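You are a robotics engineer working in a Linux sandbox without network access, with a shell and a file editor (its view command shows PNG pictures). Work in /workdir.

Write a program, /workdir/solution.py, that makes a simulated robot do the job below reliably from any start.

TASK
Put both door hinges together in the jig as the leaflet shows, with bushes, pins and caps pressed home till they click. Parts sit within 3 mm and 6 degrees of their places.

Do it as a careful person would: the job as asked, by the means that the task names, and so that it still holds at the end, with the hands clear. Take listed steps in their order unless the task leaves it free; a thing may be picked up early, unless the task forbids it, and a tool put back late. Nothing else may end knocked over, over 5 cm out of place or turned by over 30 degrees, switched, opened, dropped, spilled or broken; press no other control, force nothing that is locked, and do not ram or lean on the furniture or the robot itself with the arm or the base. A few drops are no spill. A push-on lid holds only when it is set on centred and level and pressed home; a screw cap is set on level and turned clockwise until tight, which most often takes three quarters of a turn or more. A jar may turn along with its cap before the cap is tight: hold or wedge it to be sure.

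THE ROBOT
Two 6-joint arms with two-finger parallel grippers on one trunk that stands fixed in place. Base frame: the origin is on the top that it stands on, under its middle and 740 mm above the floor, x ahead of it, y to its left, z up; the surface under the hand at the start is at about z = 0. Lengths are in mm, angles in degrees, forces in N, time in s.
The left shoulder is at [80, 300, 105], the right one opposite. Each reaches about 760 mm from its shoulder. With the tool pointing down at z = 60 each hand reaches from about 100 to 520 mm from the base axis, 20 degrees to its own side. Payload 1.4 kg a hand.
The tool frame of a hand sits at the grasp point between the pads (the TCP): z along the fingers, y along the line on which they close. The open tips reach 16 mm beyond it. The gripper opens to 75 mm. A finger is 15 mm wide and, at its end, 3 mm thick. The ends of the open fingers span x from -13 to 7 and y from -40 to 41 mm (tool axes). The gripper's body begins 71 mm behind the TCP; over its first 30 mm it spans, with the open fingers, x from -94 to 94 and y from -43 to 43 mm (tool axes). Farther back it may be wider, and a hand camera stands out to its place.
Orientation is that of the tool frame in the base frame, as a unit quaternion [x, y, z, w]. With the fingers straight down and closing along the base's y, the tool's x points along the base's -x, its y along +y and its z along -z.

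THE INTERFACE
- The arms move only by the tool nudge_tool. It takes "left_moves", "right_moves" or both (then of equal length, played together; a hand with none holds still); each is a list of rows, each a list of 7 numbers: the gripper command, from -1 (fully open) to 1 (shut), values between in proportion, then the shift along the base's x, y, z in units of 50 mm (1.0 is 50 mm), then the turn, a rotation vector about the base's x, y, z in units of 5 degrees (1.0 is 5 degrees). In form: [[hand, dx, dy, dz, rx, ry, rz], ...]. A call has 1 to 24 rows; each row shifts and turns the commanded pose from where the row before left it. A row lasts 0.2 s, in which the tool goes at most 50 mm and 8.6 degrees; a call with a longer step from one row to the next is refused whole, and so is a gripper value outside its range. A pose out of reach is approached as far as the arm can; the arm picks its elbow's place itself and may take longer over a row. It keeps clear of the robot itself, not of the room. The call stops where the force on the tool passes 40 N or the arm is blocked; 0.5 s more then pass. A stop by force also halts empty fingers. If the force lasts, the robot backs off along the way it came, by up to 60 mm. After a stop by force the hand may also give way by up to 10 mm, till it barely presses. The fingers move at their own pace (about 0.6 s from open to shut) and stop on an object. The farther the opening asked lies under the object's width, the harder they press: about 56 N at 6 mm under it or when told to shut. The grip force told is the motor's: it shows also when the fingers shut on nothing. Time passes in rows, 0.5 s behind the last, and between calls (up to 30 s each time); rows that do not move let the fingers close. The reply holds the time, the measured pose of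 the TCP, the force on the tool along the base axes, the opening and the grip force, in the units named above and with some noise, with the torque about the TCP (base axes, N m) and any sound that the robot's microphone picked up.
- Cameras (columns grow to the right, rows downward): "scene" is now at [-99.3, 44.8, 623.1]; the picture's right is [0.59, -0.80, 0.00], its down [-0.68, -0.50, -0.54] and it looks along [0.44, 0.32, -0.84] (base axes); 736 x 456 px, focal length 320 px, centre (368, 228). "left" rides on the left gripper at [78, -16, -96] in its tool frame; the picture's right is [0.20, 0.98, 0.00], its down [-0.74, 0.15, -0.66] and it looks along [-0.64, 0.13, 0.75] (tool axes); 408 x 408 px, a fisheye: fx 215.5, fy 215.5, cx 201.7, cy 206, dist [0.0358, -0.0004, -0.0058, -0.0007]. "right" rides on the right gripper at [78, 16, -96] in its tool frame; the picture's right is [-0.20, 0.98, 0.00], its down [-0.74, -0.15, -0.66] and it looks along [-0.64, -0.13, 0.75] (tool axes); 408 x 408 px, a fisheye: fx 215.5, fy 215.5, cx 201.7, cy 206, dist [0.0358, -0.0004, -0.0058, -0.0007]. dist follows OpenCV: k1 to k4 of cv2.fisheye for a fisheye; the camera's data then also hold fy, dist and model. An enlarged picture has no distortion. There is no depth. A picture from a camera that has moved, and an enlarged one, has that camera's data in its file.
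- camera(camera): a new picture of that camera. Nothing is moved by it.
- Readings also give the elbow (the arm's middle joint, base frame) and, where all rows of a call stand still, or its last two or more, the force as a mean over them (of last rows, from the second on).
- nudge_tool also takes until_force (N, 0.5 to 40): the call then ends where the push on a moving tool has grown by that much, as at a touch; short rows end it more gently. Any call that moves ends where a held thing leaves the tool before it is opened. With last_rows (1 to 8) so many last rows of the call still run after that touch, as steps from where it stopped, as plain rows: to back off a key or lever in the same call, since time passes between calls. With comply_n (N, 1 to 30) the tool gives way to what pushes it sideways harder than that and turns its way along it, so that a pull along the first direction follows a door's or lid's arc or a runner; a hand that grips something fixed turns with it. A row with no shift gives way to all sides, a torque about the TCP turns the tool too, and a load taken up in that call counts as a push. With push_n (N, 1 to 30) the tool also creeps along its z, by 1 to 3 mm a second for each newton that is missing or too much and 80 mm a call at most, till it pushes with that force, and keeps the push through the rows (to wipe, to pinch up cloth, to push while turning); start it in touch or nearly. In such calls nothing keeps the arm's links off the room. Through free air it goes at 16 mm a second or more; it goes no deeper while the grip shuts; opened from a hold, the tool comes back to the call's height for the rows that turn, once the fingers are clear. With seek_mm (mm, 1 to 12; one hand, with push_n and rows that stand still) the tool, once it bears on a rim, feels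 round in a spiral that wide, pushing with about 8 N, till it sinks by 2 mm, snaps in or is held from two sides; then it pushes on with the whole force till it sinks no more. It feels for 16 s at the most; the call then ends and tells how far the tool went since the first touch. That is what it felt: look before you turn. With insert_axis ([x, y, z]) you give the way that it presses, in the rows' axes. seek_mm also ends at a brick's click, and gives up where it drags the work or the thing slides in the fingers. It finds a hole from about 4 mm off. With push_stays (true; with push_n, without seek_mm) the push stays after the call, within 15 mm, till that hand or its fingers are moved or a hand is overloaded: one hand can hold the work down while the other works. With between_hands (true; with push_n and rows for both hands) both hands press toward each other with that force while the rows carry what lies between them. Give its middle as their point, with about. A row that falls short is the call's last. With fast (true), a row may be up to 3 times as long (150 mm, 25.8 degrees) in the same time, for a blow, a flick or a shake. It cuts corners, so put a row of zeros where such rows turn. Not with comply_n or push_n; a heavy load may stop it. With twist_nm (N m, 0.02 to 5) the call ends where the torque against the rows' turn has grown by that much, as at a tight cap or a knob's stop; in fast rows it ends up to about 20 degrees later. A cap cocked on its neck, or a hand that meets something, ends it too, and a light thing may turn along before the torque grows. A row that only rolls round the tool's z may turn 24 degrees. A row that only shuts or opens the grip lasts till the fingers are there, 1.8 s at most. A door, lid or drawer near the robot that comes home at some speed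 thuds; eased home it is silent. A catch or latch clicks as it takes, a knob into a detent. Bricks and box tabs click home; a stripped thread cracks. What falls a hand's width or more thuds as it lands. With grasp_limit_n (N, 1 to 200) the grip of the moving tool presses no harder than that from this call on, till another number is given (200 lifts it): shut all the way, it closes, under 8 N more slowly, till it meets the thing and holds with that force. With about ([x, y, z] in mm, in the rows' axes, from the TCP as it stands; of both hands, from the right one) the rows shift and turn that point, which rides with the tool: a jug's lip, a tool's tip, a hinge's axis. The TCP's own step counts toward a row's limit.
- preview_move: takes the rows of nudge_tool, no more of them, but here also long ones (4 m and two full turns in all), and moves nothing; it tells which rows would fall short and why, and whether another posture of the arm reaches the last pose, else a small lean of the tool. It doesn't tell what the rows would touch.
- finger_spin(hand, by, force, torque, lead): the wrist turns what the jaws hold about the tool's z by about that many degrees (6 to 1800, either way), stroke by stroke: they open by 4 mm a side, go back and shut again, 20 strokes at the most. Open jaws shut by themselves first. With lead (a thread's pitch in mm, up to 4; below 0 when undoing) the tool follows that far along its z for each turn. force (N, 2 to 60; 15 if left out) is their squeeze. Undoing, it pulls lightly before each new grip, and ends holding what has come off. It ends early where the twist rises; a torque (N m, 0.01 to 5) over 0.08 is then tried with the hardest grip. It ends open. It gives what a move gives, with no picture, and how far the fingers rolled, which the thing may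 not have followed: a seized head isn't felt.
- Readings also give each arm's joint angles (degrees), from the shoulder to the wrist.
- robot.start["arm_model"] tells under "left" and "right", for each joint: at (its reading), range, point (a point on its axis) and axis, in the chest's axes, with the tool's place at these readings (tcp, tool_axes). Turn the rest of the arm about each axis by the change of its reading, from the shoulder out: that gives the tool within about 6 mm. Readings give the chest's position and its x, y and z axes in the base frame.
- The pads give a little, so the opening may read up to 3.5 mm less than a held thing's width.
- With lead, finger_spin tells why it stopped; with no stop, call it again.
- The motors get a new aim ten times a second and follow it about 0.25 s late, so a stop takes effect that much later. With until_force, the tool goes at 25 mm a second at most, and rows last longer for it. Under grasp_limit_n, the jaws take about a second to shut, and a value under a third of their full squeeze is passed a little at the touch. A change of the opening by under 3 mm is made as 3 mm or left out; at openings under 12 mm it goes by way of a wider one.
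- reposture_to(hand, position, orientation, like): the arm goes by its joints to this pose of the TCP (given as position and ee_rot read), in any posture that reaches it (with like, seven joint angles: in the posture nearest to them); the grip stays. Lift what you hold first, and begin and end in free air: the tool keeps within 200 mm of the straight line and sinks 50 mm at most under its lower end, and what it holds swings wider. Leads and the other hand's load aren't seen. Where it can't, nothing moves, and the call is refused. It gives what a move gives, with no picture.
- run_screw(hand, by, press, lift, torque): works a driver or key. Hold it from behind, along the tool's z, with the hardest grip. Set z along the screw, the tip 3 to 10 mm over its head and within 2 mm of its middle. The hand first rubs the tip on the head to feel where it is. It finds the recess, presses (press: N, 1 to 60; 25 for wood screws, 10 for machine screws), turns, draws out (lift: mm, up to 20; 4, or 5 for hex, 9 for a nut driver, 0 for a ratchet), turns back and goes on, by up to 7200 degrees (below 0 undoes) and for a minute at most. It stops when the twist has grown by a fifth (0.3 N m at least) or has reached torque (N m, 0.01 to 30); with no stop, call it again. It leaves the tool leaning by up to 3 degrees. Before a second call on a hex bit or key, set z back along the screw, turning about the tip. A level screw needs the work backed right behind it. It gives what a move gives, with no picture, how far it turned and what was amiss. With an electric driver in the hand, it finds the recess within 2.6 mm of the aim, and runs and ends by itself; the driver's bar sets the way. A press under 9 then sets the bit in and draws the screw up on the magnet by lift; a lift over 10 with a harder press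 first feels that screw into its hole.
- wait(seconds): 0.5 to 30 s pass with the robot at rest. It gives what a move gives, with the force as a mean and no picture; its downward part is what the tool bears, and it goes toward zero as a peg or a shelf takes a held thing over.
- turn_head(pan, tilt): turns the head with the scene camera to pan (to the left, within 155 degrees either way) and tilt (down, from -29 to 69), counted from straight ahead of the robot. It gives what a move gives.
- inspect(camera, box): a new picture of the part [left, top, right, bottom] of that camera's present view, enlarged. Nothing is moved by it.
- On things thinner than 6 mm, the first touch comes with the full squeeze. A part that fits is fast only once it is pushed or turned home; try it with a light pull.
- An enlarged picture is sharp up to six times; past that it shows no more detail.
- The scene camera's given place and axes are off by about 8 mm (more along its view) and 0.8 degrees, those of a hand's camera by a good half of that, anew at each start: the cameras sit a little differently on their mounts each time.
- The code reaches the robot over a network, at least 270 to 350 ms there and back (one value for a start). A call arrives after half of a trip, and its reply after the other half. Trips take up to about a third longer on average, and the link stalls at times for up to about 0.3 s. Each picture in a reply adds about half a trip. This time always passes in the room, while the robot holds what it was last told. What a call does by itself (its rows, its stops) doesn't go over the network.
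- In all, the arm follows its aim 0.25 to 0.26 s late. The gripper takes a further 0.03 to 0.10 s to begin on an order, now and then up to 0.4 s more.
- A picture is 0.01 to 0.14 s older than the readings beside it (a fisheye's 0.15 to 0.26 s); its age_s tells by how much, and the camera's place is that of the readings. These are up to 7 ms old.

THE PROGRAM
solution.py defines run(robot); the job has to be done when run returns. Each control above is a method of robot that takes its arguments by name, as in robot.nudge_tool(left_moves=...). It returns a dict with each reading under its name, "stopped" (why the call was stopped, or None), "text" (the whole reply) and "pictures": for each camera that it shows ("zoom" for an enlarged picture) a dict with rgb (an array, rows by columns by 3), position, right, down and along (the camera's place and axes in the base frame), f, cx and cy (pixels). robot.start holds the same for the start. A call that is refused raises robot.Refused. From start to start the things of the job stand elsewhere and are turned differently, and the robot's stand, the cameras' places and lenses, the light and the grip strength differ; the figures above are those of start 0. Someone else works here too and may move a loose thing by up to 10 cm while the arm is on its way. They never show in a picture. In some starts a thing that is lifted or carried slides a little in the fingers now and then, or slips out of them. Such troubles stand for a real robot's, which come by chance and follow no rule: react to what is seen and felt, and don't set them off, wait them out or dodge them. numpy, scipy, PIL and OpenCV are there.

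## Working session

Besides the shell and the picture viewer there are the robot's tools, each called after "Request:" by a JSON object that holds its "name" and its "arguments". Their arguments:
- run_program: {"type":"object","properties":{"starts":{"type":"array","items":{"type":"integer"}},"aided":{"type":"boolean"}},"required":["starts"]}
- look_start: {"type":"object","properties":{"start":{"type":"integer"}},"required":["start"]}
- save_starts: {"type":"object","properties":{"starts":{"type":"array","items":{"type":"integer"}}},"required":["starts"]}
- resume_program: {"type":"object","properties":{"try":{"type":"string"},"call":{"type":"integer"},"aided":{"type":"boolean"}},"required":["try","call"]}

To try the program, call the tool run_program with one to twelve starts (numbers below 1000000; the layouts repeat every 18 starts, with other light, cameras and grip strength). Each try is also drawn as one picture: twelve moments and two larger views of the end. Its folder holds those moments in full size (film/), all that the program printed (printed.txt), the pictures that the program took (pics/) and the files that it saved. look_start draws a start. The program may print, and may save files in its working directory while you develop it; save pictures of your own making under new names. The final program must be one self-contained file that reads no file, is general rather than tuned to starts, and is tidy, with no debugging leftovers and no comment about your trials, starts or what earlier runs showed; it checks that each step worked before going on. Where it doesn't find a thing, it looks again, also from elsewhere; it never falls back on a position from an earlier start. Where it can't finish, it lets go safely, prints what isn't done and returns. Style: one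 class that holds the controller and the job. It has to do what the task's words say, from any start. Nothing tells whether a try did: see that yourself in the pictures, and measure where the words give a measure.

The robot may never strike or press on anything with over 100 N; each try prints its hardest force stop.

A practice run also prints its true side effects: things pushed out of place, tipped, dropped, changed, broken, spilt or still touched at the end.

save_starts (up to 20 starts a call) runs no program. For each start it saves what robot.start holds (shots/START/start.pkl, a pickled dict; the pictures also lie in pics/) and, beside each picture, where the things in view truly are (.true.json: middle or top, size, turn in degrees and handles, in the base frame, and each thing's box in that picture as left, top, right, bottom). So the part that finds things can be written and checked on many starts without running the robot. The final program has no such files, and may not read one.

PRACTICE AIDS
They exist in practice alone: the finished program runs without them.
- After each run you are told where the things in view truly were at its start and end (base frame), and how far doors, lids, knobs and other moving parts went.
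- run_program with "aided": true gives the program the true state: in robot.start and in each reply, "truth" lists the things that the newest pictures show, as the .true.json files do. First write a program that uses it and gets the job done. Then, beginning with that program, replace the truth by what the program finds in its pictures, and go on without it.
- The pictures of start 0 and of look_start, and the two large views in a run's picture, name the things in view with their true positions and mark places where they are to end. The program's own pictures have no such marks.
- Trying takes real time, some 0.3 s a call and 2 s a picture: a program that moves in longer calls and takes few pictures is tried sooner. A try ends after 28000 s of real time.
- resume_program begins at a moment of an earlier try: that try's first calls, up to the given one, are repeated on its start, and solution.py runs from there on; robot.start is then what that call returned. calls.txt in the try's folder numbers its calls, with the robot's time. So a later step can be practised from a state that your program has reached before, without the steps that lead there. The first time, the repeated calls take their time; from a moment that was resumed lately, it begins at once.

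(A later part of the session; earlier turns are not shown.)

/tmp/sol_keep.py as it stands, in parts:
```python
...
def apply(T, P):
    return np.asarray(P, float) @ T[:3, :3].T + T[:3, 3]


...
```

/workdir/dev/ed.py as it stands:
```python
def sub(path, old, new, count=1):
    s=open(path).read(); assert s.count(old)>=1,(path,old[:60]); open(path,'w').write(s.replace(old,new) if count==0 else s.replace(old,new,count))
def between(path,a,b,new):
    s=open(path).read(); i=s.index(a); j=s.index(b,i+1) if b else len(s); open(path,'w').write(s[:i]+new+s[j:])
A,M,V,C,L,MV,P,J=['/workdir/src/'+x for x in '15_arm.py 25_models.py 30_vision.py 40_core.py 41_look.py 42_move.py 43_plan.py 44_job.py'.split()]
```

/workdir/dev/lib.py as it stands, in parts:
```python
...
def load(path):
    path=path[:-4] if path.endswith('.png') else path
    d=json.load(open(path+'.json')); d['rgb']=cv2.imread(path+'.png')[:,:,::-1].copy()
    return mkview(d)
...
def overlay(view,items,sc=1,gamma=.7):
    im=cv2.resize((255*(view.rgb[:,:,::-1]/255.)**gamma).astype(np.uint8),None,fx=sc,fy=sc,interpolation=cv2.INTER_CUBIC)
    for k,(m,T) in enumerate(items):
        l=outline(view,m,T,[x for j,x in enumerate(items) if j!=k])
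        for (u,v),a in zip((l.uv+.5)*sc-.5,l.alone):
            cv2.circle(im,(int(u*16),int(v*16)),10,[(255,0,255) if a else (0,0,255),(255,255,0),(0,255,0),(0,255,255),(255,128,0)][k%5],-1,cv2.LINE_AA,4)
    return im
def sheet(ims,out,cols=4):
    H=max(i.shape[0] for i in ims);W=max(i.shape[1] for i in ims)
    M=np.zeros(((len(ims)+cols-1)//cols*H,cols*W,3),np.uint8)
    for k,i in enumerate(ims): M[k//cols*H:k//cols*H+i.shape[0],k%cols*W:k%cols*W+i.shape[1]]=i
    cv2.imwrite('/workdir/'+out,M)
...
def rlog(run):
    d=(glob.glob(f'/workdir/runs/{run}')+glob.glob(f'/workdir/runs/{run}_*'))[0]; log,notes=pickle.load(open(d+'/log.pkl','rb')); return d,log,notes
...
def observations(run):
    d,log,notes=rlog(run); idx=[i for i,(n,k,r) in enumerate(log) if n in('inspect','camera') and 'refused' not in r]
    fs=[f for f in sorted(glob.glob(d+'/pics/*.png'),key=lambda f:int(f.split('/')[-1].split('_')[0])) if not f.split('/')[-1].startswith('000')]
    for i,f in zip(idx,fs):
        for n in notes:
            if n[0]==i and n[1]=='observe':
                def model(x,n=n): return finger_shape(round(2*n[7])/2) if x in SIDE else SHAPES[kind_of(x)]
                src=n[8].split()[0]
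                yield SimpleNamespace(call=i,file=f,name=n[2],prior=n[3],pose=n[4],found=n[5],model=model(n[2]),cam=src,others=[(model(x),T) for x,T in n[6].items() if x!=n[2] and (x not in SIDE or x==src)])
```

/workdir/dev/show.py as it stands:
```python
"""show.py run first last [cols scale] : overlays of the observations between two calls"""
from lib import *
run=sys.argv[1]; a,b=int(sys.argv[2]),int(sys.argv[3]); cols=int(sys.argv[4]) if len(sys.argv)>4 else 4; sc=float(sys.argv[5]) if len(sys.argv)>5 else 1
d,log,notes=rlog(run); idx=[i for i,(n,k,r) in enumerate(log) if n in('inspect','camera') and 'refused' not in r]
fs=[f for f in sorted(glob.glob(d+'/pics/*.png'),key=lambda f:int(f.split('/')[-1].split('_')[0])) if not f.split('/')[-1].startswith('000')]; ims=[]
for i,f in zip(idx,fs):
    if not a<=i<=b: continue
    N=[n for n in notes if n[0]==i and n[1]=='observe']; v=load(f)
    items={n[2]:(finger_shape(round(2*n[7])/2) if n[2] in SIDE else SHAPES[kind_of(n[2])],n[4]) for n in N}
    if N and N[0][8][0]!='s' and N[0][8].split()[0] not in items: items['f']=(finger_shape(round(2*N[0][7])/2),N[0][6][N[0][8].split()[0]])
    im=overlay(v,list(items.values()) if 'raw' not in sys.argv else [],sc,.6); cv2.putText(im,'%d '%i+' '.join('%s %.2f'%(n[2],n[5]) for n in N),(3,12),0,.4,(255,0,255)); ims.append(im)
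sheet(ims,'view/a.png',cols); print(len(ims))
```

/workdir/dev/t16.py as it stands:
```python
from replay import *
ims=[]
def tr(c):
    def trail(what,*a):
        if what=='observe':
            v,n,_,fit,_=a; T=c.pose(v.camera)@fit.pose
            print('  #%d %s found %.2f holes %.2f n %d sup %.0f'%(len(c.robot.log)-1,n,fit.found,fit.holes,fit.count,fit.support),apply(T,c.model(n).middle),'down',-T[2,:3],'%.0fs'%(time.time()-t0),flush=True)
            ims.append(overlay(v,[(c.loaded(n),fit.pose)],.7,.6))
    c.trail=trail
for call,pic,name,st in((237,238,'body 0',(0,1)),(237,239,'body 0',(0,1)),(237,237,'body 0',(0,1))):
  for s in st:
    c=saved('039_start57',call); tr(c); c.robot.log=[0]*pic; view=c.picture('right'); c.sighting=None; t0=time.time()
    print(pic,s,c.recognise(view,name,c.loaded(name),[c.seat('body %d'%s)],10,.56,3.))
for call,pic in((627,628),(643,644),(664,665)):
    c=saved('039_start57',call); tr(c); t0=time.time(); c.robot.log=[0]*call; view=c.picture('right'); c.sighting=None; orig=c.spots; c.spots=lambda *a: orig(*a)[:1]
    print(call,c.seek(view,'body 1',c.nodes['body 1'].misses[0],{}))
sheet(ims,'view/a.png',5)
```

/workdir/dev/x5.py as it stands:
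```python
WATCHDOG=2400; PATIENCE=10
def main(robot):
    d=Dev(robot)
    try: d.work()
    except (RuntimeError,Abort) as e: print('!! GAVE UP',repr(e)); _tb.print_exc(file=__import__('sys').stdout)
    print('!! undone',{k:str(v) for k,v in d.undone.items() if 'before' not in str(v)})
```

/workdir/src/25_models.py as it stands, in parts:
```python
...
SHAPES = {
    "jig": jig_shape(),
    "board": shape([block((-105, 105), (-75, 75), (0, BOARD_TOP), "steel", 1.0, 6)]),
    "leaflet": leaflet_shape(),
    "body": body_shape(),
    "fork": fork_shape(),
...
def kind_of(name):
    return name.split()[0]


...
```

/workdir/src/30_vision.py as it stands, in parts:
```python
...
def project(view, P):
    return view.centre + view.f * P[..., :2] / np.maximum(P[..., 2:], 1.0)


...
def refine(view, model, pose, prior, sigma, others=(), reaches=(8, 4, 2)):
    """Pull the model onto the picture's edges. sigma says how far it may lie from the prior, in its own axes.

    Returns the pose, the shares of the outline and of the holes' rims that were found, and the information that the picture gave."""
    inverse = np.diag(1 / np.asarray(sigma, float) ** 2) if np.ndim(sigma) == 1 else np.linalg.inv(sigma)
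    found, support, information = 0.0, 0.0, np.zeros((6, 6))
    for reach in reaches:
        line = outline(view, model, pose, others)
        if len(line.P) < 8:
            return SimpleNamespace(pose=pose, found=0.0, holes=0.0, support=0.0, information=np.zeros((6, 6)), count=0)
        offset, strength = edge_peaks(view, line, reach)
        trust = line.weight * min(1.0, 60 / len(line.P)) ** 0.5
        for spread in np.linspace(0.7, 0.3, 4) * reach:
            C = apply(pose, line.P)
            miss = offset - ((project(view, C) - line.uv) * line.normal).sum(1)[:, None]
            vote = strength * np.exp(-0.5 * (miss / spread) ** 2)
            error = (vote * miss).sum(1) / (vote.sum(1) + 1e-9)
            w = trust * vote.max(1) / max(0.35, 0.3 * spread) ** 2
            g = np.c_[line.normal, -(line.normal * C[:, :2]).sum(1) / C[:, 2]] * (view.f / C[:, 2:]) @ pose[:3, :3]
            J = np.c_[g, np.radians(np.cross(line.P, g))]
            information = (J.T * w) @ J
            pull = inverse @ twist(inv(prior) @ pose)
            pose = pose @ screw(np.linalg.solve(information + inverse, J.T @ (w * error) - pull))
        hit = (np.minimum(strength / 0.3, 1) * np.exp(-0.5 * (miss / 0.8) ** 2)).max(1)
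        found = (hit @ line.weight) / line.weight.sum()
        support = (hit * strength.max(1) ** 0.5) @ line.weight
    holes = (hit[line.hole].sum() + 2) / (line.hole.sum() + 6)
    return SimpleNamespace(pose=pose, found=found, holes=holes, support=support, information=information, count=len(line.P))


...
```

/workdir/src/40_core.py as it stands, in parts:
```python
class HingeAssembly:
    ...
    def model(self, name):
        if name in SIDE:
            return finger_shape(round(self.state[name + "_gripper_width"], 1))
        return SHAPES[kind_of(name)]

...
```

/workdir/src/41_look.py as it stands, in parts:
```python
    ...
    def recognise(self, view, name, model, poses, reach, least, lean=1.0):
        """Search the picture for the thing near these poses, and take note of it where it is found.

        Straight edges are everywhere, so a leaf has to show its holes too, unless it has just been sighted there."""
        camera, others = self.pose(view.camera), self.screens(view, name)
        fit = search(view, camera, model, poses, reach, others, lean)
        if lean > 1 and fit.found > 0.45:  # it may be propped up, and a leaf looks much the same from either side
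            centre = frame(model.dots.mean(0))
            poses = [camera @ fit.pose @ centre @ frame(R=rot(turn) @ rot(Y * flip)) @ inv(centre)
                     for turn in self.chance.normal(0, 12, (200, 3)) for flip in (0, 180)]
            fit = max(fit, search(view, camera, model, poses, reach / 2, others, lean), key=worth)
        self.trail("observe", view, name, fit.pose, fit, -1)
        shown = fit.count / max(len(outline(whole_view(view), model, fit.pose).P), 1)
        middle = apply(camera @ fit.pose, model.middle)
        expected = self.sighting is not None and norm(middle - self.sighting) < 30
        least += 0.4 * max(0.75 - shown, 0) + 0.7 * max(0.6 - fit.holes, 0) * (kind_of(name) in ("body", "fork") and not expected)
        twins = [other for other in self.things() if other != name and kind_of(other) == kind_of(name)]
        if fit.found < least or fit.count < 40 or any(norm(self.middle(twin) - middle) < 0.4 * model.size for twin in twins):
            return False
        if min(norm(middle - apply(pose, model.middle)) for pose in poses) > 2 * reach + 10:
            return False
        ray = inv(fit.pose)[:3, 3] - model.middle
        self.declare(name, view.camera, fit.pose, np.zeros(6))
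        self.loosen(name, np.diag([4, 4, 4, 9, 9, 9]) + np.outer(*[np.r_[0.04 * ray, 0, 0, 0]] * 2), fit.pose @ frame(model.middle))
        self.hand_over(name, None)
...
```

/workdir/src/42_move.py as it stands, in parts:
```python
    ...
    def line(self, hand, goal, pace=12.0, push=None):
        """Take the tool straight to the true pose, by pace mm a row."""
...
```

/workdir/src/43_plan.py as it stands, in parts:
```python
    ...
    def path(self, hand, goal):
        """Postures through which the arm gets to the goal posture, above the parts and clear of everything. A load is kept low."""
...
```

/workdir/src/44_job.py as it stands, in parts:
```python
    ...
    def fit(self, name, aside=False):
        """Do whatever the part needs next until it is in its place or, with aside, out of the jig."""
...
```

View /workdir/view/a.png

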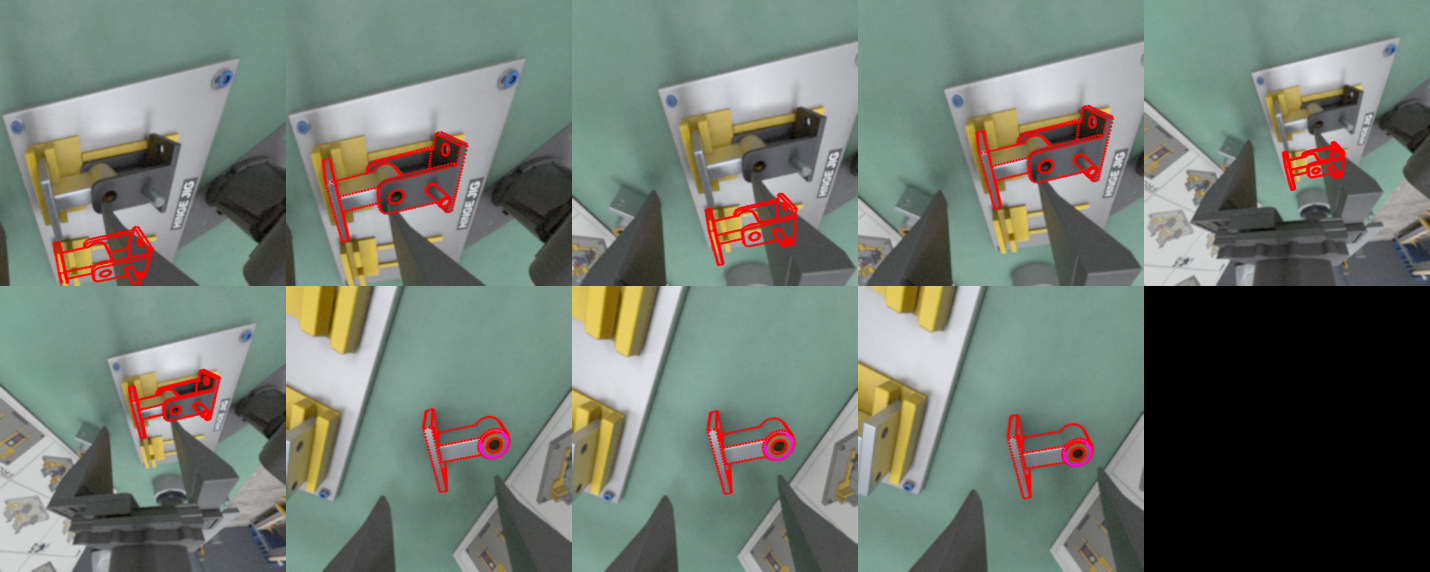

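```bash
cd /workdir; cat > /tmp/e3.py <<'E'
exec(open('dev/ed.py').read())
sub(V,"    holes = (hit[line.hole].sum() + 2) / (line.hole.sum() + 6)\n","    marks = line.alone if line.alone.sum() > 15 else line.hole\n    holes = (hit[marks].sum() + 2) / (marks.sum() + 6)\n")
E
python /tmp/e3.py; cd dev; python t16.py 2>&1 | tail -30 | cut -c1-200; grep -h "see bush" ../runs/039_start57/log.txt | head -8 | cut -c1-80;  grep -h "see fork" ../runs/039_start57/log.txt | head -18 | cut -c1-80
```

```text
  #238 body 0 found 0.40 holes 0.09 n 242 sup 52 [ 150.59 -136.14   43.72] down [-0.07 -0.08 -0.99] 0s
238 0 False
  #238 body 0 found 0.60 holes 0.36 n 494 sup 166 [ 219.23 -210.67   43.97] down [-0.02 -0.07 -1.  ] 6s
238 1 False
  #239 body 0 found 0.44 holes 0.27 n 263 sup 63 [ 150.87 -136.5    42.85] down [ 0.17 -0.09 -0.98] 0s
239 0 False
  #239 body 0 found 0.61 holes 0.39 n 498 sup 168 [ 218.96 -211.1    43.61] down [-0.02 -0.07 -1.  ] 7s
239 1 False
  #237 body 0 found 0.52 holes 0.31 n 280 sup 78 [ 151.48 -136.97   43.57] down [ 0.16 -0.08 -0.98] 7s
237 0 False
  #237 body 0 found 0.66 holes 0.47 n 495 sup 183 [ 218.81 -210.63   43.12] down [-0.02 -0.07 -1.  ] 6s
237 1 True
  #628 body 1 found 0.59 holes 0.85 n 351 sup 108 [281.19 -63.59  19.88] down [-0.    0.01 -1.  ] 11s
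627 True
  #644 body 1 found 0.59 holes 0.86 n 342 sup 108 [280.37 -63.79  20.03] down [-0.  0. -1.] 11s
643 True
  #665 body 1 found 0.61 holes 0.84 n 352 sup 109 [298.06 -79.24  19.74] down [-0.    0.01 -1.  ] 11s
664 True
   #92 see bush 0    found 0.76 n 105 holes 0.79 surprise  3.0 [ 2.51 -6.71 -0.2
   #94 see bush 0    found 0.65 n  97 holes 0.47 surprise  3.4 [ 0.19 -0.35  0.4
   #99 see bush 0    found 0.73 n  96 holes 0.40 surprise  3.6 [ 0.95 -0.79 -0.2
   #102 see bush 0    found 0.51 n  96 holes 0.53 surprise  8.2 [ 0.75 -0.28 -1.
   #106 see bush 0    found 0.58 n  98 holes 0.62 surprise  1.8 [ 0.64 -0.01 -0.
   #109 see bush 0    found 0.60 n  96 holes 0.58 surprise  1.0 [ 0.92 -0.13 -1.
   #115 see bush 0    found 0.51 n  79 holes 0.36 surprise  0.1 [-0.16 -0.1   0.
   #125 see bush 0    found 0.54 n  62 holes 0.41 surprise  0.3 [-0.1  -0.01  0.
   #5 see fork 0    found 0.34 n 212 holes 0.23 surprise -1.0 [111.46 585.28  -2
   #6 see fork 0    found 0.39 n 288 holes 0.15 surprise -1.0 [ 368.13 -675.95  
   #7 see fork 0    found 0.73 n 391 holes 0.80 surprise -1.0 [-165.74  -26.04  
   #8 see fork 1    found 0.73 n 392 holes 0.80 surprise -1.0 [ -87.03 -137.91  
   #180 see fork 1    found 0.67 n 329 holes 0.75 surprise  7.2 [ 2.22  3.81 -3.
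   #182 see fork 1    found 0.66 n 292 holes 0.65 surprise 10.1 [ 0.74 -0.77 -0.
   #188 see fork 1    found 0.72 n 367 holes 0.62 surprise  8.3 [ 0.11  1.98 -1.
   #190 see fork 1    found 0.66 n 366 holes 0.68 surprise  2.8 [ 0.2  -0.36 -0.
   #195 see fork 1    found 0.69 n 339 holes 0.60 surprise  5.6 [ 0.29 -0.72 -0.
   #198 see fork 1    found 0.67 n 339 holes 0.55 surprise  0.9 [ 0.14  0.16 -0.
   #201 see fork 1    found 0.62 n 339 holes 0.62 surprise  0.6 [ 0.05  0.02 -0.
   #205 see fork 1    found 0.60 n 309 holes 0.57 surprise  0.7 [-0.01  0.11  0.
   #209 see fork 1    found 0.67 n 329 holes 0.52 surprise  2.8 [ 0.16  0.76 -0.
```

```bash
cd /workdir; cat > /tmp/e4.py <<'E'
exec(open('dev/ed.py').read())
sub(V,"    marks = line.alone if line.alone.sum() > 15 else line.hole\n    holes = (hit[marks].sum() + 2) / (marks.sum() + 6)\n","    holes = (hit[line.hole].sum() + 2) / (line.hole.sum() + 6)\n")
sub(L,"so a leaf has to show its holes too, unless","so a bare leaf has to show its holes too, unless")
sub(L,'''        least += 0.4 * max(0.75 - shown, 0) + 0.7 * max(0.6 - fit.holes, 0) * (kind_of(name) in ("body", "fork") and not expected)
''','''        bare = kind_of(name) in ("body", "fork") and len(model.P) == len(self.model(name).P)
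        least += 0.4 * max(0.75 - shown, 0) + 0.7 * max(0.6 - fit.holes, 0) * (bare and not expected)
''')
E
python /tmp/e4.py; cd dev; python t16.py 2>&1 | grep -v "#" | tr '\n' ';'; cd ..; cat mkx.sh; ./mkx.sh x5.py
```

```text
238 0 False;238 1 True;239 0 False;239 1 True;237 0 False;237 1 True;627 True;643 True;664 True;#!/bin/bash
# ./mkx.sh xN.py : dev build;  ./mkx.sh : final build
cd /workdir; (for f in src/[0-3]*.py; do cat $f; echo; echo; done; for f in src/4*.py; do cat $f; echo; done) > solution.py
if [ -n "$1" ]; then cat dev/xcore.py dev/$1 dev/rec.py >> solution.py; else cat src/50_run.py >> solution.py; fi
python3 -c "
import time;t=time.time();exec(open('solution.py').read());print('ok',time.time()-t)"
ok 0.6902246475219727
```

Request:
{"name": "run_program", "arguments": {"starts": [57,61]}}

```text
start 57: the program ran to its end; ended at 847 s after 549 calls; force stops 0; side effects: none; picture: runs/040_start57/film.png
truly, at the start (base frame, mm): body leaf middle [130.0, 27.0, 22.0], turned -47.0 degrees; forked door leaf middle [-114.0, -151.0, 33.0], turned -73.0 degrees; stop roller middle [289.0, -498.0, 28.0], turned 145.0 degrees; body leaf middle [44.0, 134.0, 22.0], turned -87.0 degrees; forked door leaf middle [-181.0, -50.0, 33.0], turned -23.0 degrees; stop roller middle [335.0, -432.0, 28.0], turned 145.0 degrees; hinge bush middle [330.0, -527.0, 36.0], turned 145.0 degrees; hinge pin middle [372.0, -555.0, 32.0], turned 145.0 degrees; roller cap middle [248.0, -470.0, 29.0], turned 145.0 degrees; hinge bush middle [376.0, -461.0, 36.0], turned 145.0 degrees; hinge pin middle [417.0, -489.0, 32.0], turned 145.0 degrees; roller cap middle [294.0, -404.0, 29.0], turned 145.0 degrees; hinge parts board middle [333.0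, -479.0, 15.0], turned -35.0 degrees; leaflet middle [341.0, 90.0, 133.0], turned -37.0 degrees
truly, at the end (base frame, mm): body leaf middle [226.0, -213.0, 40.0], turned -46.0 degrees; forked door leaf middle [115.0, -154.0, 45.0], turned -45.0 degrees; stop roller middle [192.0, -246.0, 62.0], turned -114.0 degrees; body leaf middle [141.0, -128.0, 40.0], turned -45.0 degrees; forked door leaf middle [199.0, -239.0, 45.0], turned -45.0 degrees; stop roller middle [108.0, -162.0, 62.0], turned -144.0 degrees; hinge pin middle [212.0, -226.0, 40.0], turned -174.0 degrees; roller cap middle [108.0, -162.0, 75.0], turned -124.0 degrees; hinge pin middle [128.0, -142.0, 40.0], turned -143.0 degrees; roller cap middle [192.0, -246.0, 76.0], turned 166.0 degrees; hinge parts board middle [333.0, -479.0, 15.0], turned -35.0 degrees
!! undone {}
real 452 s, cpu 129 s, 550 calls

start 61: the program ran to its end; ended at 724 s after 465 calls; force stops 0; side effects: none; picture: runs/040_start61/film.png
truly, at the start (base frame, mm): body leaf middle [139.0, 60.0, 22.0], turned 77.0 degrees; forked door leaf middle [315.0, 62.0, 33.0], turned 58.0 degrees; stop roller middle [186.0, 610.0, 28.0], turned -57.0 degrees; body leaf middle [196.0, -79.0, 22.0], turned 55.0 degrees; forked door leaf middle [297.0, -38.0, 33.0], turned 73.0 degrees; stop roller middle [119.0, 566.0, 28.0], turned -57.0 degrees; hinge bush middle [159.0, 652.0, 36.0], turned -57.0 degrees; hinge pin middle [132.0, 694.0, 32.0], turned -57.0 degrees; roller cap middle [213.0, 567.0, 29.0], turned -57.0 degrees; hinge bush middle [92.0, 608.0, 36.0], turned -57.0 degrees; hinge pin middle [65.0, 651.0, 32.0], turned -57.0 degrees; roller cap middle [146.0, 524.0, 29.0], turned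 -57.0 degrees; hinge parts board middle [139.0, 609.0, 15.0], turned 123.0 degrees
truly, at the end (base frame, mm): body leaf middle [191.0, 240.0, 40.0], turned 90.0 degrees; forked door leaf middle [228.0, 240.0, 45.0], turned 90.0 degrees; stop roller middle [239.0, 240.0, 62.0], turned -128.0 degrees; body leaf middle [190.0, 360.0, 40.0], turned 90.0 degrees; forked door leaf middle [228.0, 360.0, 45.0], turned 90.0 degrees; stop roller middle [238.0, 360.0, 62.0], turned -109.0 degrees; hinge pin middle [210.0, 360.0, 40.0], turned -99.0 degrees; roller cap middle [238.0, 360.0, 75.0], turned -99.0 degrees; hinge pin middle [210.0, 240.0, 40.0], turned -147.0 degrees; roller cap middle [238.0, 240.0, 76.0], turned 104.0 degrees; work gloves middle [-149.0, 762.0, 13.0], turned 82.0 degrees; hinge parts board middle [139.0, 609.0, 15.0], turned 123.0 degrees; leaflet middle [-145.0, 291.0, 133.0], turned 87.0 degrees
!! undone {'cap 0': "patience ('cap 0', RuntimeError('no place to put the cap 0 down'))"}
real 439 s, cpu 124 s, 466 calls
```

```bash
cd /workdir; grep -cE "slipped" runs/040_start57/log.txt; grep -nE "DONE roller 1" runs/040_start61/log.txt; awk '/DONE roller 1/{f=1} f' runs/040_start61/log.txt | cut -c1-160 | head -90
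```

```text
0
322:#312 DONE roller 1 481.5
#312 DONE roller 1 481.5
#312 pick cap 0 left 8.104451122619261 16 [  0.   0. -60.]
   #315 see cap 0     found 0.87 n  50 holes 0.33 surprise  3.7 [ 1.13 -1.22  0.53  0.1  -1.19  0.1 ]
   #317 see left      found 0.78 n  72 holes 0.33 surprise  4.9 [ 1.09 -0.09 -0.72  0.08  0.03 -0.1 ]
   #317 see cap 0     found 0.89 n  66 holes 0.33 surprise  2.8 [-0.3  -0.33  1.01 -0.62  0.31  0.1 ]
#318 settle [0.3  0.11 0.18]
#319 gripped 14.8 [-0.21  0.5  -0.09  0.01  0.09  0.03]
   #322 see cap 0     found 0.98 n  32 holes 0.33 surprise  1.8 [ 0.46 -0.22  0.42 -0.48 -0.25 -0.  ]
#322 deliver cap 0
   #325 see jig       found 0.95 n  19 holes 0.33 surprise  0.6 [-0.47  0.08  0.12 -0.01  0.16  0.01]
   #325 see fork 0    found 0.70 n 167 holes 0.48 surprise  2.6 [-0.28 -0.27 -0.67 -0.04  0.09 -0.04]
   #325 see cap 0     found 0.58 n  33 holes 0.33 surprise  0.4 [-0.01  0.15  0.24  0.01 -0.13 -0.  ]
   #325 see cap 0     found 0.67 n  30 holes 0.33 surprise  8.7 [  1.4   -2.95  -2.38 -27.9  -16.15  -0.11]
#325 off seat [-1.63 -5.2  19.73] 32.483063836837985 in hand [ -5.55   0.16  20.79  17.08 -29.65 -58.21]
#325 !! cap 0 the left arm doesn't reach
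   #327 see cap 0     found 0.70 n  29 holes 0.33 surprise  1.1 [ 0.01  0.32 -2.31  0.13  0.2  -0.06]
#327 deliver cap 0
   #330 see jig       found 0.76 n  68 holes 0.33 surprise 19.2 [-2.64  2.07  1.59  0.27  0.58  0.19]
   #330 see fork 0    found 0.77 n 118 holes 0.77 surprise 10.9 [-0.4   0.24 -0.77  0.3  -0.3   0.07]
   #330 see cap 0     found 0.57 n  30 holes 0.33 surprise  3.6 [ 0.03 -0.39  1.39 -0.06 -0.12 -0.01]
#330 off seat [ 0.29 -0.2  21.34] 0.4343210478225408 in hand [ -5.44   0.11  20.68  17.03 -29.56 -58.11]
#331 settle [-0.52  0.24 -0.5 ]
   #332 see jig       found 0.70 n  67 holes 0.33 surprise  3.8 [ 0.69 -0.43  0.09 -0.22 -0.07 -0.08]
   #332 see fork 0    found 0.74 n 137 holes 0.80 surprise 11.9 [ 0.    0.59 -0.5   0.26  0.12 -0.02]
   #332 see cap 0     found 0.60 n  31 holes 0.33 surprise  1.6 [-0.2  -0.22  2.11 -0.07 -0.15 -0.02]
   #332 see cap 0     found 0.62 n  46 holes 0.33 surprise 23.1 [-0.5  -0.13 13.75  9.91  3.13 -0.1 ]
#332 off seat [-0.56  0.44 17.25] 10.210858915952645 in hand [ -2.31   0.41  15.56   9.8  -21.51 -59.52]
#333 settle [-0.32 -0.33  1.48]
#334 settle [ 0.26 -0.14 -0.37]
   #335 see jig       found 0.62 n 102 holes 0.33 surprise  4.7 [ 0.22  1.74 -0.57  0.25  0.13  0.16]
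   #335 see fork 0    found 0.81 n 113 holes 0.33 surprise  5.5 [-0.35  0.21  0.01  0.01  0.01 -0.1 ]
   #335 see cap 0     found 0.56 n  51 holes 0.33 surprise 11.7 [-1.37  1.25  8.66 -0.21 -0.89  0.21]
#335 off seat [-0.18 -1.5  13.18] 0.6352796442945378 in hand [ -1.74   0.31  14.44   9.62 -22.37 -59.8 ]
#336 settle [0.16 0.38 0.93]
   #337 see jig       found 0.64 n 107 holes 0.33 surprise  1.7 [ 0.65  0.22  0.24 -0.03 -0.09  0.02]
   #337 see fork 0    found 0.83 n 148 holes 0.33 surprise 13.0 [-0.27  0.53 -0.33  0.32  0.06 -0.09]
   #337 see cap 0     found 0.57 n  51 holes 0.33 surprise  8.4 [-1.16  1.16  7.33  0.26 -0.29  0.  ]
#337 off seat [ 0.21 -0.63 13.52] 0.8118978936514535 in hand [ -1.35   0.25  13.88   9.29 -22.46 -59.87]
#338 feed 1.2 lag 7.9 [ 1.28 -0.24  7.85] [-3.6, -3.8, 13.2]
#339 feed 2.4 lag 7.9 [1.57 0.47 7.86] [-4.0, -3.7, 7.9]
#340 feed 3.6 lag 8.1 [1.86 0.22 8.11] [-4.1, -5.2, 9.9]
#341 feed 0 lag 7.9 [ 2.1  -0.09  7.89] [-2.9, -4.7, 9.4]
#344 settle [-0.23 -1.5  -0.29]
#345 settle [-0.21 -0.35  0.19]
   #346 see jig       found 0.67 n 105 holes 0.33 surprise  3.7 [0.39 1.4  0.06 0.2  0.04 0.11]
   #346 see fork 0    found 0.84 n 127 holes 0.33 surprise 14.9 [ 0.08 -0.43  0.07  0.32  0.08  0.13]
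   #346 see cap 0     found 0.57 n  52 holes 0.33 surprise  6.1 [-1.01  1.09  6.85 -0.32 -0.34  0.11]
#346 off seat [-0.85 -0.45 13.24] 0.46112490031383707 in hand [ -1.04   0.19  13.37   9.42 -22.9  -59.96]
#347 settle [ 0.23 -1.18 -0.  ]
#348 settle [-0.66 -0.31 -0.65]
#349 settle [-0.24 -0.58  0.01]
   #350 see jig       found 0.70 n 114 holes 0.33 surprise  0.6 [ 0.02 -0.11  0.33 -0.05  0.02  0.02]
   #350 see fork 0    found 0.85 n 147 holes 0.33 surprise 10.2 [ 0.09 -0.32  0.05  0.27 -0.01  0.07]
   #350 see cap 0     found 0.60 n  51 holes 0.33 surprise  5.7 [-0.93  1.01  6.35  0.2  -0.11  0.09]
   #350 see cap 0     found 0.62 n  52 holes 0.33 surprise 19.3 [-1.41  1.4  12.07 -5.29 -4.17  0.63]
#350 off seat [-0.67  0.56 14.94] 6.9566899934497854 in hand [  0.13  -0.    10.67  12.17 -29.4  -60.  ]
#351 feed 1.2 lag 4.7 [-0.   -0.93  4.67] [-4.0, -3.1, 8.2]
#352 feed 2.4 lag 4.9 [-0.13 -1.09  4.89] [-3.6, -6.5, 6.3]
#353 feed 3.6 lag 4.8 [ 0.24 -1.49  4.84] [-5.7, -6.0, 7.3]
#354 feed 0 lag 4.9 [ 0.27 -1.42  4.91] [-4.5, -4.1, 6.3]
#357 settle [-0.98 -0.69 -1.31]
#358 settle [-1.27 -0.75 -1.13]
#359 settle [-1.35 -0.85 -1.1 ]
#360 settle [-0.96 -0.17 -1.3 ]
   #361 see jig       found 0.73 n  93 holes 0.33 surprise  0.9 [ 0.07 -0.13 -0.14 -0.16  0.04  0.11]
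   #361 see fork 0    found 0.90 n 107 holes 0.33 surprise 19.3 [ 0.37 -0.31  0.1   0.33  0.2   0.21]
   #361 see cap 0     found 0.64 n  51 holes 0.33 surprise  8.8 [-0.63  0.55  8.47  0.13 -0.27 -0.02]
#361 off seat [-0.43  0.33 12.34] 0.31229285664028705 in hand [  0.95  -0.13   9.62  11.94 -29.56 -60.05]
#362 settle [-0.99 -0.89  0.14]
#363 settle [-1.03 -1.34  0.11]
#364 settle [-1.13 -1.23  0.12]
#365 settle [-1.15 -1.42  0.01]
   #366 see jig       found 0.75 n 103 holes 0.33 surprise 20.0 [-1.5  -0.19 -0.13 -0.07  0.11 -0.29]
   #366 see fork 0    found 0.88 n 107 holes 0.33 surprise  6.5 [ 0.17 -0.16  0.45  0.21  0.13  0.09]
   #366 see cap 0     found 0.64 n  51 holes 0.33 surprise  6.5 [-0.49  0.43  7.13  0.04 -0.17  0.19]
#366 off seat [-0.4   0.29 13.17] 0.379443411243327 in hand [  1.48  -0.23   8.86  11.89 -29.67 -60.27]
#367 settle [-1.02 -0.67  1.11]
#368 settle [-0.92 -0.52  0.74]
#369 settle [-1.1  -0.29  0.79]
#370 settle [-0.81 -0.69  0.72]
   #371 see jig       found 0.75 n 107 holes 0.33 surprise  7.8 [-0.64 -0.32  0.15 -0.08 -0.01 -0.15]
   #371 see fork 0    found 0.89 n 107 holes 0.33 surprise 10.2 [ 0.22 -0.19  0.32  0.27  0.1   0.04]
   #371 see cap 0     found 0.65 n  51 holes 0.33 surprise  5.1 [-0.35  0.4   6.51  0.08 -0.06  0.05]
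#371 off seat [-0.34  0.12 13.52] 0.33533642073042597 in hand [  1.9   -0.29   8.2   11.81 -29.67 -60.34]
#372 feed 1.2 lag 8.2 [-0.73 -0.65  8.17] [-10.0, -6.9, 16.0]
#373 feed 2.4 lag 7.8 [-0.65  0.03  7.83] [-10.7, -8.2, 13.7]
#374 feed 3.6 lag 7.8 [-0.67  0.03  7.82] [-10.9, -9.4, 13.7]
#375 feed 0 lag 7.8 [-0.69  0.07  7.77] [-10.0, -7.2, 13.6]
#378 settle [ 0.18 -0.23  1.39]
#379 settle [0.28 0.09 1.3 ]
```

```bash
cd /workdir/dev; python show.py 040_start61 315 346 5 0.62; awk '/DONE roller 1/{f=1} f' ../runs/040_start61/log.txt | grep -E "!!|pick|DONE|FAILED|press|rests|review" | cut -c1-140 | head -40; grep -n '"cap"' ../src/25_models.py | cut -c1-220; python - <<'E'
from lib import *
d,log,notes=rlog('040_start61')
for i,(n,k,r) in enumerate(log):
    if i>312 and r.get('heard'): print(i,r['heard'])
E
```

```text
10
#312 DONE roller 1 481.5
#312 pick cap 0 left 8.104451122619261 16 [  0.   0. -60.]
#325 !! cap 0 the left arm doesn't reach
#388 !! cap 0 the cap 0 doesn't go in
#390 !! cap 0 no place to put the cap 0 down
#392 !! cap 0 no place to put the cap 0 down
#394 !! cap 0 no place to put the cap 0 down
#396 !! cap 0 no place to put the cap 0 down
#398 !! cap 0 no place to put the cap 0 down
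#400 !! cap 0 no place to put the cap 0 down
#402 !! cap 0 no place to put the cap 0 down
#404 !! cap 0 no place to put the cap 0 down
#404 FAILED cap 0 patience ('cap 0', RuntimeError('no place to put the cap 0 down'))
#415 pick cap 1 left 8.481035430855318 16 [  0.   0. -60.]
#448 rests cap 1 True [0.08 0.17 2.14] 1.251085813156238
#454 press 10 [-0.17  0.67  3.53] [0.1, -0.6, 9.8] None
#455 press 17 [0.04 0.83 2.42] [-0.2, 0.7, 16.0] snap
#458 rests cap 1 True [ 0.16 -0.34  0.02] 0.3967343611048125
#458 DONE cap 1 711.6
#462 review body 1 True [-0.32  0.46 -0.26] 0.543004111603883
#462 review fork 1 True [-0.86 -0.03 -0.41] 0.4698983255791695
#462 review roller 1 True [-0.02  0.    0.09] 0.1351598609011557
#462 review cap 1 True [ 0.05 -0.33  0.14] 0.3471522494294704
!! undone {'cap 0': "patience ('cap 0', RuntimeError('no place to put the cap 0 down'))"}
70:    "cap": shape([turned([(7.9, 0), (8.0, 11.8)], "red", 0.3), rim((0, 0, 0), 4.2, -Z, "red")]),
115:    "cap": [(1, 0, 0), (0, 0, 1)],
146:    "cap": [((0, 0, 8.5), None, 16, 0), ((0, 0, 2), None, 16, 30)],
151:ROUND = ("bush", "pin", "roller", "cap")
152:LOOKS = {"jig": "yellow", "bush": "brass", "roller": "blue", "cap": "red"}
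153:BOARD = {"cap": (-75, BOARD_TOP), "roller": (-25, BOARD_TOP), "bush": (25, BOARD_TOP), "pin": (75, 5)}  # x and z of its places
155:           "roller": ((0, 0, 6), 0.1), "cap": ((0, 0, 6), 0)}  # the centre of mass and the weight in N
197:    "cap": step_of("fork", (0, -28.1, 56), 24, 9, [(0, 5, 1.8)], 2.5, 9, 3),
455 snap
```

View /workdir/view/a.png

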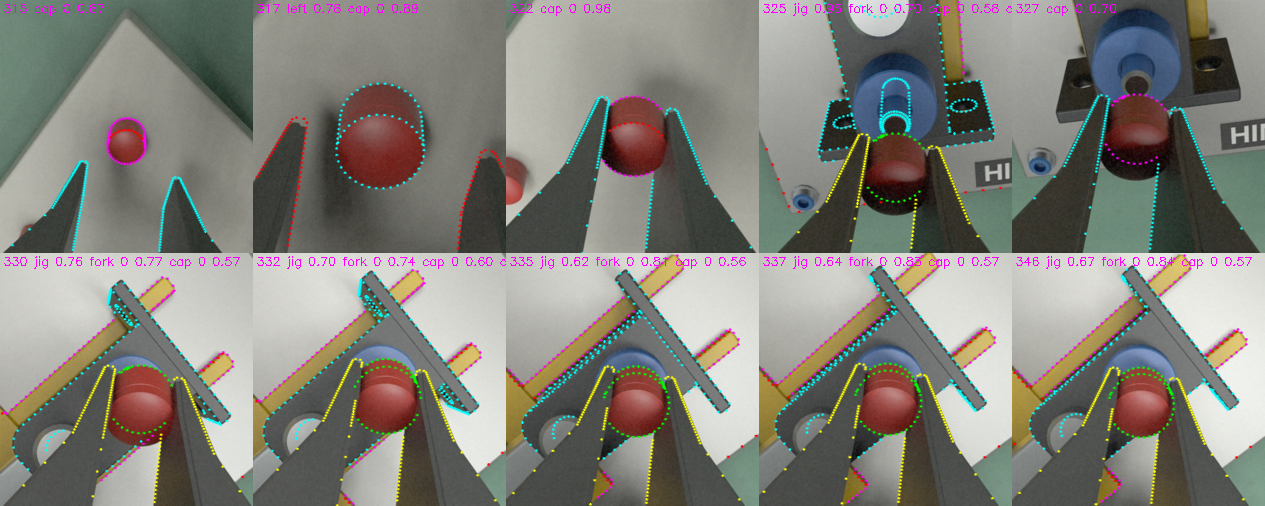

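```bash
cd /workdir; grep -n "^SLIDE\|^PAD" src/*.py | cut -c1-200; cat > dev/t17.py <<'E'
"""accepted doubt passes for held parts"""
import re,glob,os
for d in sorted(glob.glob('/workdir/runs/0[234][0-9]_start*')):
    f=d+'/log.txt' if os.path.exists(d+'/log.txt') else d+'/printed.txt'
    if not os.path.exists(f) or os.path.basename(d)[:3]<'024': continue
    held=None; prev=None
    for l in open(f):
        m=re.match(r'#\d+ pick (\w+ \d)',l)
        if m: cand=m[1]; held=None
        if ' gripped ' in l: held=cand
        if ' rests ' in l or '!!' in l and 'slipped' in l: held=None
        m=re.match(r' +#(\d+) see (\w+ \d) +found ([\d.]+) n +(\d+) .*?surprise +([\d.]+) \[(.*)\]',l)
        if m and m[2]==held:
            cur=(m[1],float(m[3]),int(m[4]),float(m[5]),[float(x) for x in m[6].split()])
            if prev and prev[0]==cur[0]: print(os.path.basename(d),'#'+cur[0],held,'%.2f n%d -> %.2f n%d s%.0f'%(prev[1],prev[2],cur[1],cur[2],cur[3]),' '.join('%.1f'%x for x in cur[4]))
            prev=cur
E
python dev/t17.py | grep -v 040_start61 | cut -c1-120 | head -100
```

```text
src/25_models.py:149:PAD = np.array([-1.5, 0, 9.0])  # that point in the tool frame
src/25_models.py:150:SLIDE = np.array([1, 0.03, 1, 0.1, 3, 0.1])  # how a held part moves between the pads, if it does
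027_start27 #47 body 0 0.69 n221 -> 0.69 n221 s14 0.3 0.9 0.3 1.2 -0.0 -0.4
027_start31 #37 body 0 0.66 n216 -> 0.68 n223 s16 -0.8 -6.7 5.1 -7.6 -0.2 -0.2
027_start31 #61 body 0 0.40 n227 -> 0.35 n216 s3 -0.5 4.7 3.4 6.0 2.1 2.8
029_start29 #74 body 1 0.45 n249 -> 0.64 n259 s5 0.4 5.8 5.2 6.8 0.3 -0.1
029_start31 #38 body 0 0.67 n240 -> 0.66 n243 s11 -0.1 -0.5 -8.2 -1.4 0.6 0.7
029_start31 #48 body 0 0.48 n229 -> 0.71 n219 s5 4.6 0.5 4.1 0.8 -6.8 -0.4
029_start31 #158 bush 1 0.46 n96 -> 0.57 n96 s7 0.6 0.5 0.6 0.5 -2.8 0.1
031_start21 #90 bush 0 0.56 n81 -> 0.62 n97 s1 1.0 -0.2 -0.9 0.2 -1.5 0.9
031_start21 #128 bush 1 0.60 n79 -> 0.63 n86 s1 1.8 -0.3 -2.7 0.1 0.6 -0.4
031_start21 #172 fork 1 0.65 n277 -> 0.73 n276 s4 -0.6 -1.9 0.9 -1.9 0.7 -0.1
031_start32 #245 pin 0 0.62 n122 -> 0.69 n121 s5 -6.7 0.7 4.0 0.2 3.8 -0.2
031_start33 #259 pin 0 0.82 n122 -> 0.83 n124 s4 0.2 0.8 -1.2 0.9 0.2 0.5
031_start34 #252 pin 0 0.41 n132 -> 0.75 n133 s6 0.8 1.0 -7.7 0.4 -1.8 -0.3
031_start34 #301 pin 1 0.74 n128 -> 0.79 n134 s2 -5.9 0.7 3.5 0.4 3.2 0.2
031_start34 #382 cap 0 0.70 n33 -> 0.71 n30 s10 2.8 -1.2 -2.1 -8.5 -31.8 -0.2
031_start34 #387 cap 0 0.56 n31 -> 0.76 n35 s13 -0.7 -0.0 10.3 6.8 20.1 -0.1
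031_start35 #65 body 1 0.63 n176 -> 0.79 n179 s2 0.1 -0.9 -1.2 -2.5 0.3 0.3
031_start35 #133 bush 1 0.68 n82 -> 0.71 n92 s2 2.5 1.1 -2.9 0.1 0.4 -0.3
031_start35 #164 fork 0 0.74 n293 -> 0.75 n294 s1 0.1 2.2 1.3 4.3 -0.3 0.3
032_start21 #187 fork 1 0.66 n268 -> 0.78 n274 s1 0.3 -1.6 0.5 -1.8 -0.5 -0.0
032_start21 #353 fork 1 0.64 n265 -> 0.76 n273 s0 0.1 -1.5 0.1 -1.7 -0.0 0.0
032_start26 #141 bush 1 0.61 n78 -> 0.71 n78 s0 -0.2 0.2 1.0 1.1 0.0 0.0
032_start28 #291 body 0 0.65 n183 -> 0.67 n183 s1 0.2 0.0 4.5 -0.4 -1.7 0.7
032_start28 #391 pin 0 0.74 n123 -> 0.81 n129 s1 -3.7 0.6 1.7 0.4 2.2 -0.1
032_start30 #213 bush 0 0.41 n85 -> 0.30 n88 s6 -2.4 2.2 -10.0 -2.7 -1.0 0.0
032_start30 #213 bush 0 0.30 n88 -> 0.41 n85 s2 1.1 -1.2 4.1 0.3 0.1 -0.0
032_start30 #213 bush 0 0.41 n85 -> 0.29 n122 s25 5.9 -4.3 6.4 -40.9 -26.9 0.2
032_start30 #223 bush 0 0.00 n0 -> 0.18 n72 s10 4.2 -2.1 12.8 14.0 5.8 -0.1
032_start30 #223 bush 0 0.18 n72 -> 0.00 n0 s4 -0.5 1.5 -6.0 -2.5 0.0 -0.0
032_start30 #223 bush 0 0.00 n0 -> 0.19 n75 s1 2.8 -1.1 7.6 14.2 -1.9 0.0
032_start30 #471 fork 1 0.70 n301 -> 0.70 n302 s1 0.2 2.0 0.1 2.9 -0.2 -0.3
032_start31 #46 body 0 0.66 n220 -> 0.66 n242 s10 0.5 -0.2 -8.4 -1.2 0.8 0.4
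032_start31 #83 body 1 0.44 n181 -> 0.77 n181 s1 0.1 -1.8 -0.1 -3.2 -0.1 0.4
032_start31 #108 bush 0 0.78 n87 -> 0.77 n87 s25 -0.8 2.5 -2.6 4.0 2.8 2.4
032_start31 #270 pin 1 0.67 n126 -> 0.76 n127 s2 -4.2 1.8 1.4 1.4 3.2 -0.3
032_start31 #353 cap 0 0.61 n35 -> 0.64 n30 s8 3.2 -3.1 -5.0 -21.9 -21.8 -0.1
032_start31 #364 cap 0 0.49 n57 -> 0.65 n66 s12 -0.1 -0.0 4.2 16.8 -13.2 0.0
034_start44 #165 bush 1 0.78 n90 -> 0.77 n91 s21 0.0 -1.4 3.1 -2.8 1.7 2.3
034_start44 #200 bush 1 0.59 n78 -> 0.65 n78 s0 -0.3 0.6 0.2 1.3 0.5 -0.0
037_start38 #230 bush 0 0.44 n105 -> 0.41 n105 s5 -1.5 -0.7 -2.1 5.0 -1.7 0.3
037_start38 #230 bush 0 0.41 n105 -> 0.44 n105 s17 -1.8 -1.3 -2.3 3.1 -0.7 0.3
037_start38 #230 bush 0 0.44 n105 -> 0.41 n104 s3 -1.5 -0.7 -2.1 5.0 -1.6 0.1
037_start38 #367 bush 0 0.40 n99 -> 0.38 n99 s1 0.3 -1.7 0.4 -3.1 0.3 -0.1
037_start38 #367 bush 0 0.38 n99 -> 0.40 n99 s2 -0.6 -1.6 0.0 0.5 1.0 -0.6
037_start38 #367 bush 0 0.40 n99 -> 0.38 n100 s2 0.6 -1.7 0.5 -4.4 0.3 -0.1
038_start42 #245 bush 0 0.69 n160 -> 0.72 n160 s14 2.5 -1.4 0.3 -1.5 -0.1 0.0
038_start42 #376 fork 0 0.48 n306 -> 0.70 n304 s12 10.9 -0.8 0.8 0.3 -11.3 0.3
038_start42 #379 fork 0 0.67 n260 -> 0.85 n277 s67 -1.1 1.5 0.0 0.5 0.3 3.3
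038_start42 #642 cap 0 0.58 n49 -> 0.53 n48 s1 3.7 -0.3 1.3 -0.3 -7.5 -0.0
038_start42 #647 cap 0 0.62 n48 -> 0.62 n67 s2 -1.8 2.4 -0.4 5.6 5.0 -0.0
038_start45 #90 body 0 0.59 n256 -> 0.68 n273 s78 0.6 -2.1 -0.8 -0.3 1.8 4.8
038_start45 #90 body 0 0.68 n273 -> 0.59 n256 s124 -0.0 -1.1 -0.2 1.4 2.1 3.9
038_start45 #90 body 0 0.59 n256 -> 0.68 n274 s24 0.7 -2.0 -0.8 -0.3 1.8 5.0
038_start45 #238 body 1 0.66 n133 -> 0.74 n145 s4 0.2 0.0 -0.1 0.4 -0.5 0.6
038_start47 #320 bush 0 0.81 n104 -> 0.81 n103 s28 -0.4 -1.8 1.0 -3.9 2.2 3.2
039_start54 #83 body 1 0.66 n217 -> 0.68 n219 s7 1.9 -0.3 -3.2 -0.8 -3.2 -0.5
039_start56 #253 pin 0 0.69 n121 -> 0.75 n130 s3 -4.4 -2.0 2.0 -1.4 2.7 -0.2
039_start60 #83 body 1 0.57 n221 -> 0.66 n222 s1 -0.8 -1.9 1.8 -2.8 0.4 -0.5
039_start61 #79 body 0 0.67 n223 -> 0.63 n212 s48 0.2 2.2 -0.8 -0.8 -0.2 1.4
039_start61 #79 body 0 0.63 n212 -> 0.67 n223 s89 1.4 4.0 1.4 0.5 0.3 0.7
039_start61 #79 body 0 0.67 n223 -> 0.63 n210 s36 0.3 2.1 -0.5 -1.2 -0.1 1.7
039_start61 #153 body 0 0.63 n266 -> 0.72 n266 s21 2.2 1.8 1.6 1.6 -2.0 -0.1
039_start61 #222 body 0 0.58 n232 -> 0.67 n233 s21 0.8 1.8 -1.4 1.5 -0.3 0.4
039_start61 #231 body 0 0.61 n234 -> 0.76 n235 s39 2.3 2.8 2.1 2.3 -0.7 -0.1
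039_start61 #267 body 0 0.66 n234 -> 0.76 n233 s8 0.5 -0.6 2.2 -1.2 -0.0 0.1
039_start61 #410 body 1 0.78 n182 -> 0.62 n175 s10 -1.3 -0.5 -4.9 2.8 1.8 -0.2
039_start61 #679 body 1 0.67 n239 -> 0.69 n239 s53 -1.1 -2.4 1.6 -0.2 0.6 0.2
039_start61 #679 body 1 0.69 n239 -> 0.67 n239 s62 -1.1 -2.5 1.6 -0.5 0.5 0.1
039_start61 #679 body 1 0.67 n239 -> 0.70 n239 s33 -1.0 -2.4 1.5 -0.0 0.6 0.4
039_start61 #682 body 1 0.70 n239 -> 0.69 n239 s51 -1.0 -2.5 1.4 -0.4 0.6 0.2
039_start61 #682 body 1 0.69 n239 -> 0.70 n239 s63 -1.0 -2.6 1.3 -0.5 0.6 0.1
039_start61 #682 body 1 0.70 n239 -> 0.68 n239 s32 -1.0 -2.5 1.2 -0.3 0.7 0.3
039_start63 #77 body 1 0.68 n227 -> 0.79 n223 s2 3.2 0.3 -3.7 0.6 -4.9 0.1
039_start64 #242 body 0 0.66 n179 -> 0.76 n182 s0 -0.3 -0.1 3.2 -1.5 -1.4 0.6
039_start64 #301 fork 1 0.72 n253 -> 0.78 n268 s12 2.2 -2.4 -3.8 -2.0 -1.1 -1.5
039_start65 #59 body 1 0.62 n227 -> 0.78 n222 s11 0.7 -4.6 -2.9 -5.2 0.8 0.1
039_start65 #66 body 1 0.58 n228 -> 0.74 n251 s5 -0.2 4.5 3.7 5.7 -0.5 0.1
039_start67 #144 bush 1 0.54 n102 -> 0.69 n102 s6 -3.7 0.4 1.8 0.4 6.0 0.3
039_start67 #276 pin 1 0.73 n134 -> 0.87 n138 s1 -3.9 1.5 1.6 1.0 2.4 0.1
040_start57 #234 body 0 0.65 n187 -> 0.67 n183 s1 0.6 -0.1 5.2 -0.6 -1.2 0.8
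040_start57 #375 pin 0 0.74 n118 -> 0.82 n123 s1 -2.4 -0.1 0.7 -0.0 1.7 0.2
```

```bash
cd /workdir/dev; cat > t18.py <<'E'
from lib import *
ims=[]
for run,call in (('040_start61',325),('040_start61',337),('031_start34',382),('032_start31',353)):
    d,log,notes=rlog(run); idx=[i for i,(n,k,r) in enumerate(log) if n in('inspect','camera') and 'refused' not in r]
    fs=[f for f in sorted(glob.glob(d+'/pics/*.png'),key=lambda f:int(f.split('/')[-1].split('_')[0])) if not f.split('/')[-1].startswith('000')]
    v=load(dict(zip(idx,fs))[call]); N=[n for n in notes if n[0]==call and n[1]=='observe' and n[2].startswith('cap')]
    for n in N[:2]:
        im=overlay(v,[(SHAPES['cap'],n[4])],1.5,.45); u=(project(v,apply(N[0][4],SHAPES['cap'].middle))*1.5).astype(int); im=np.pad(im,((160,160),(160,160),(0,0)))[u[1]:u[1]+320,u[0]:u[0]+320].copy()
        cv2.putText(im,'%s %d %.2f'%(run[-2:],call,n[5]),(3,12),0,.4,(255,0,255)); ims.append(im)
sheet(ims,'view/a.png',4)
E
python t18.py
```

```text
(no output)
```

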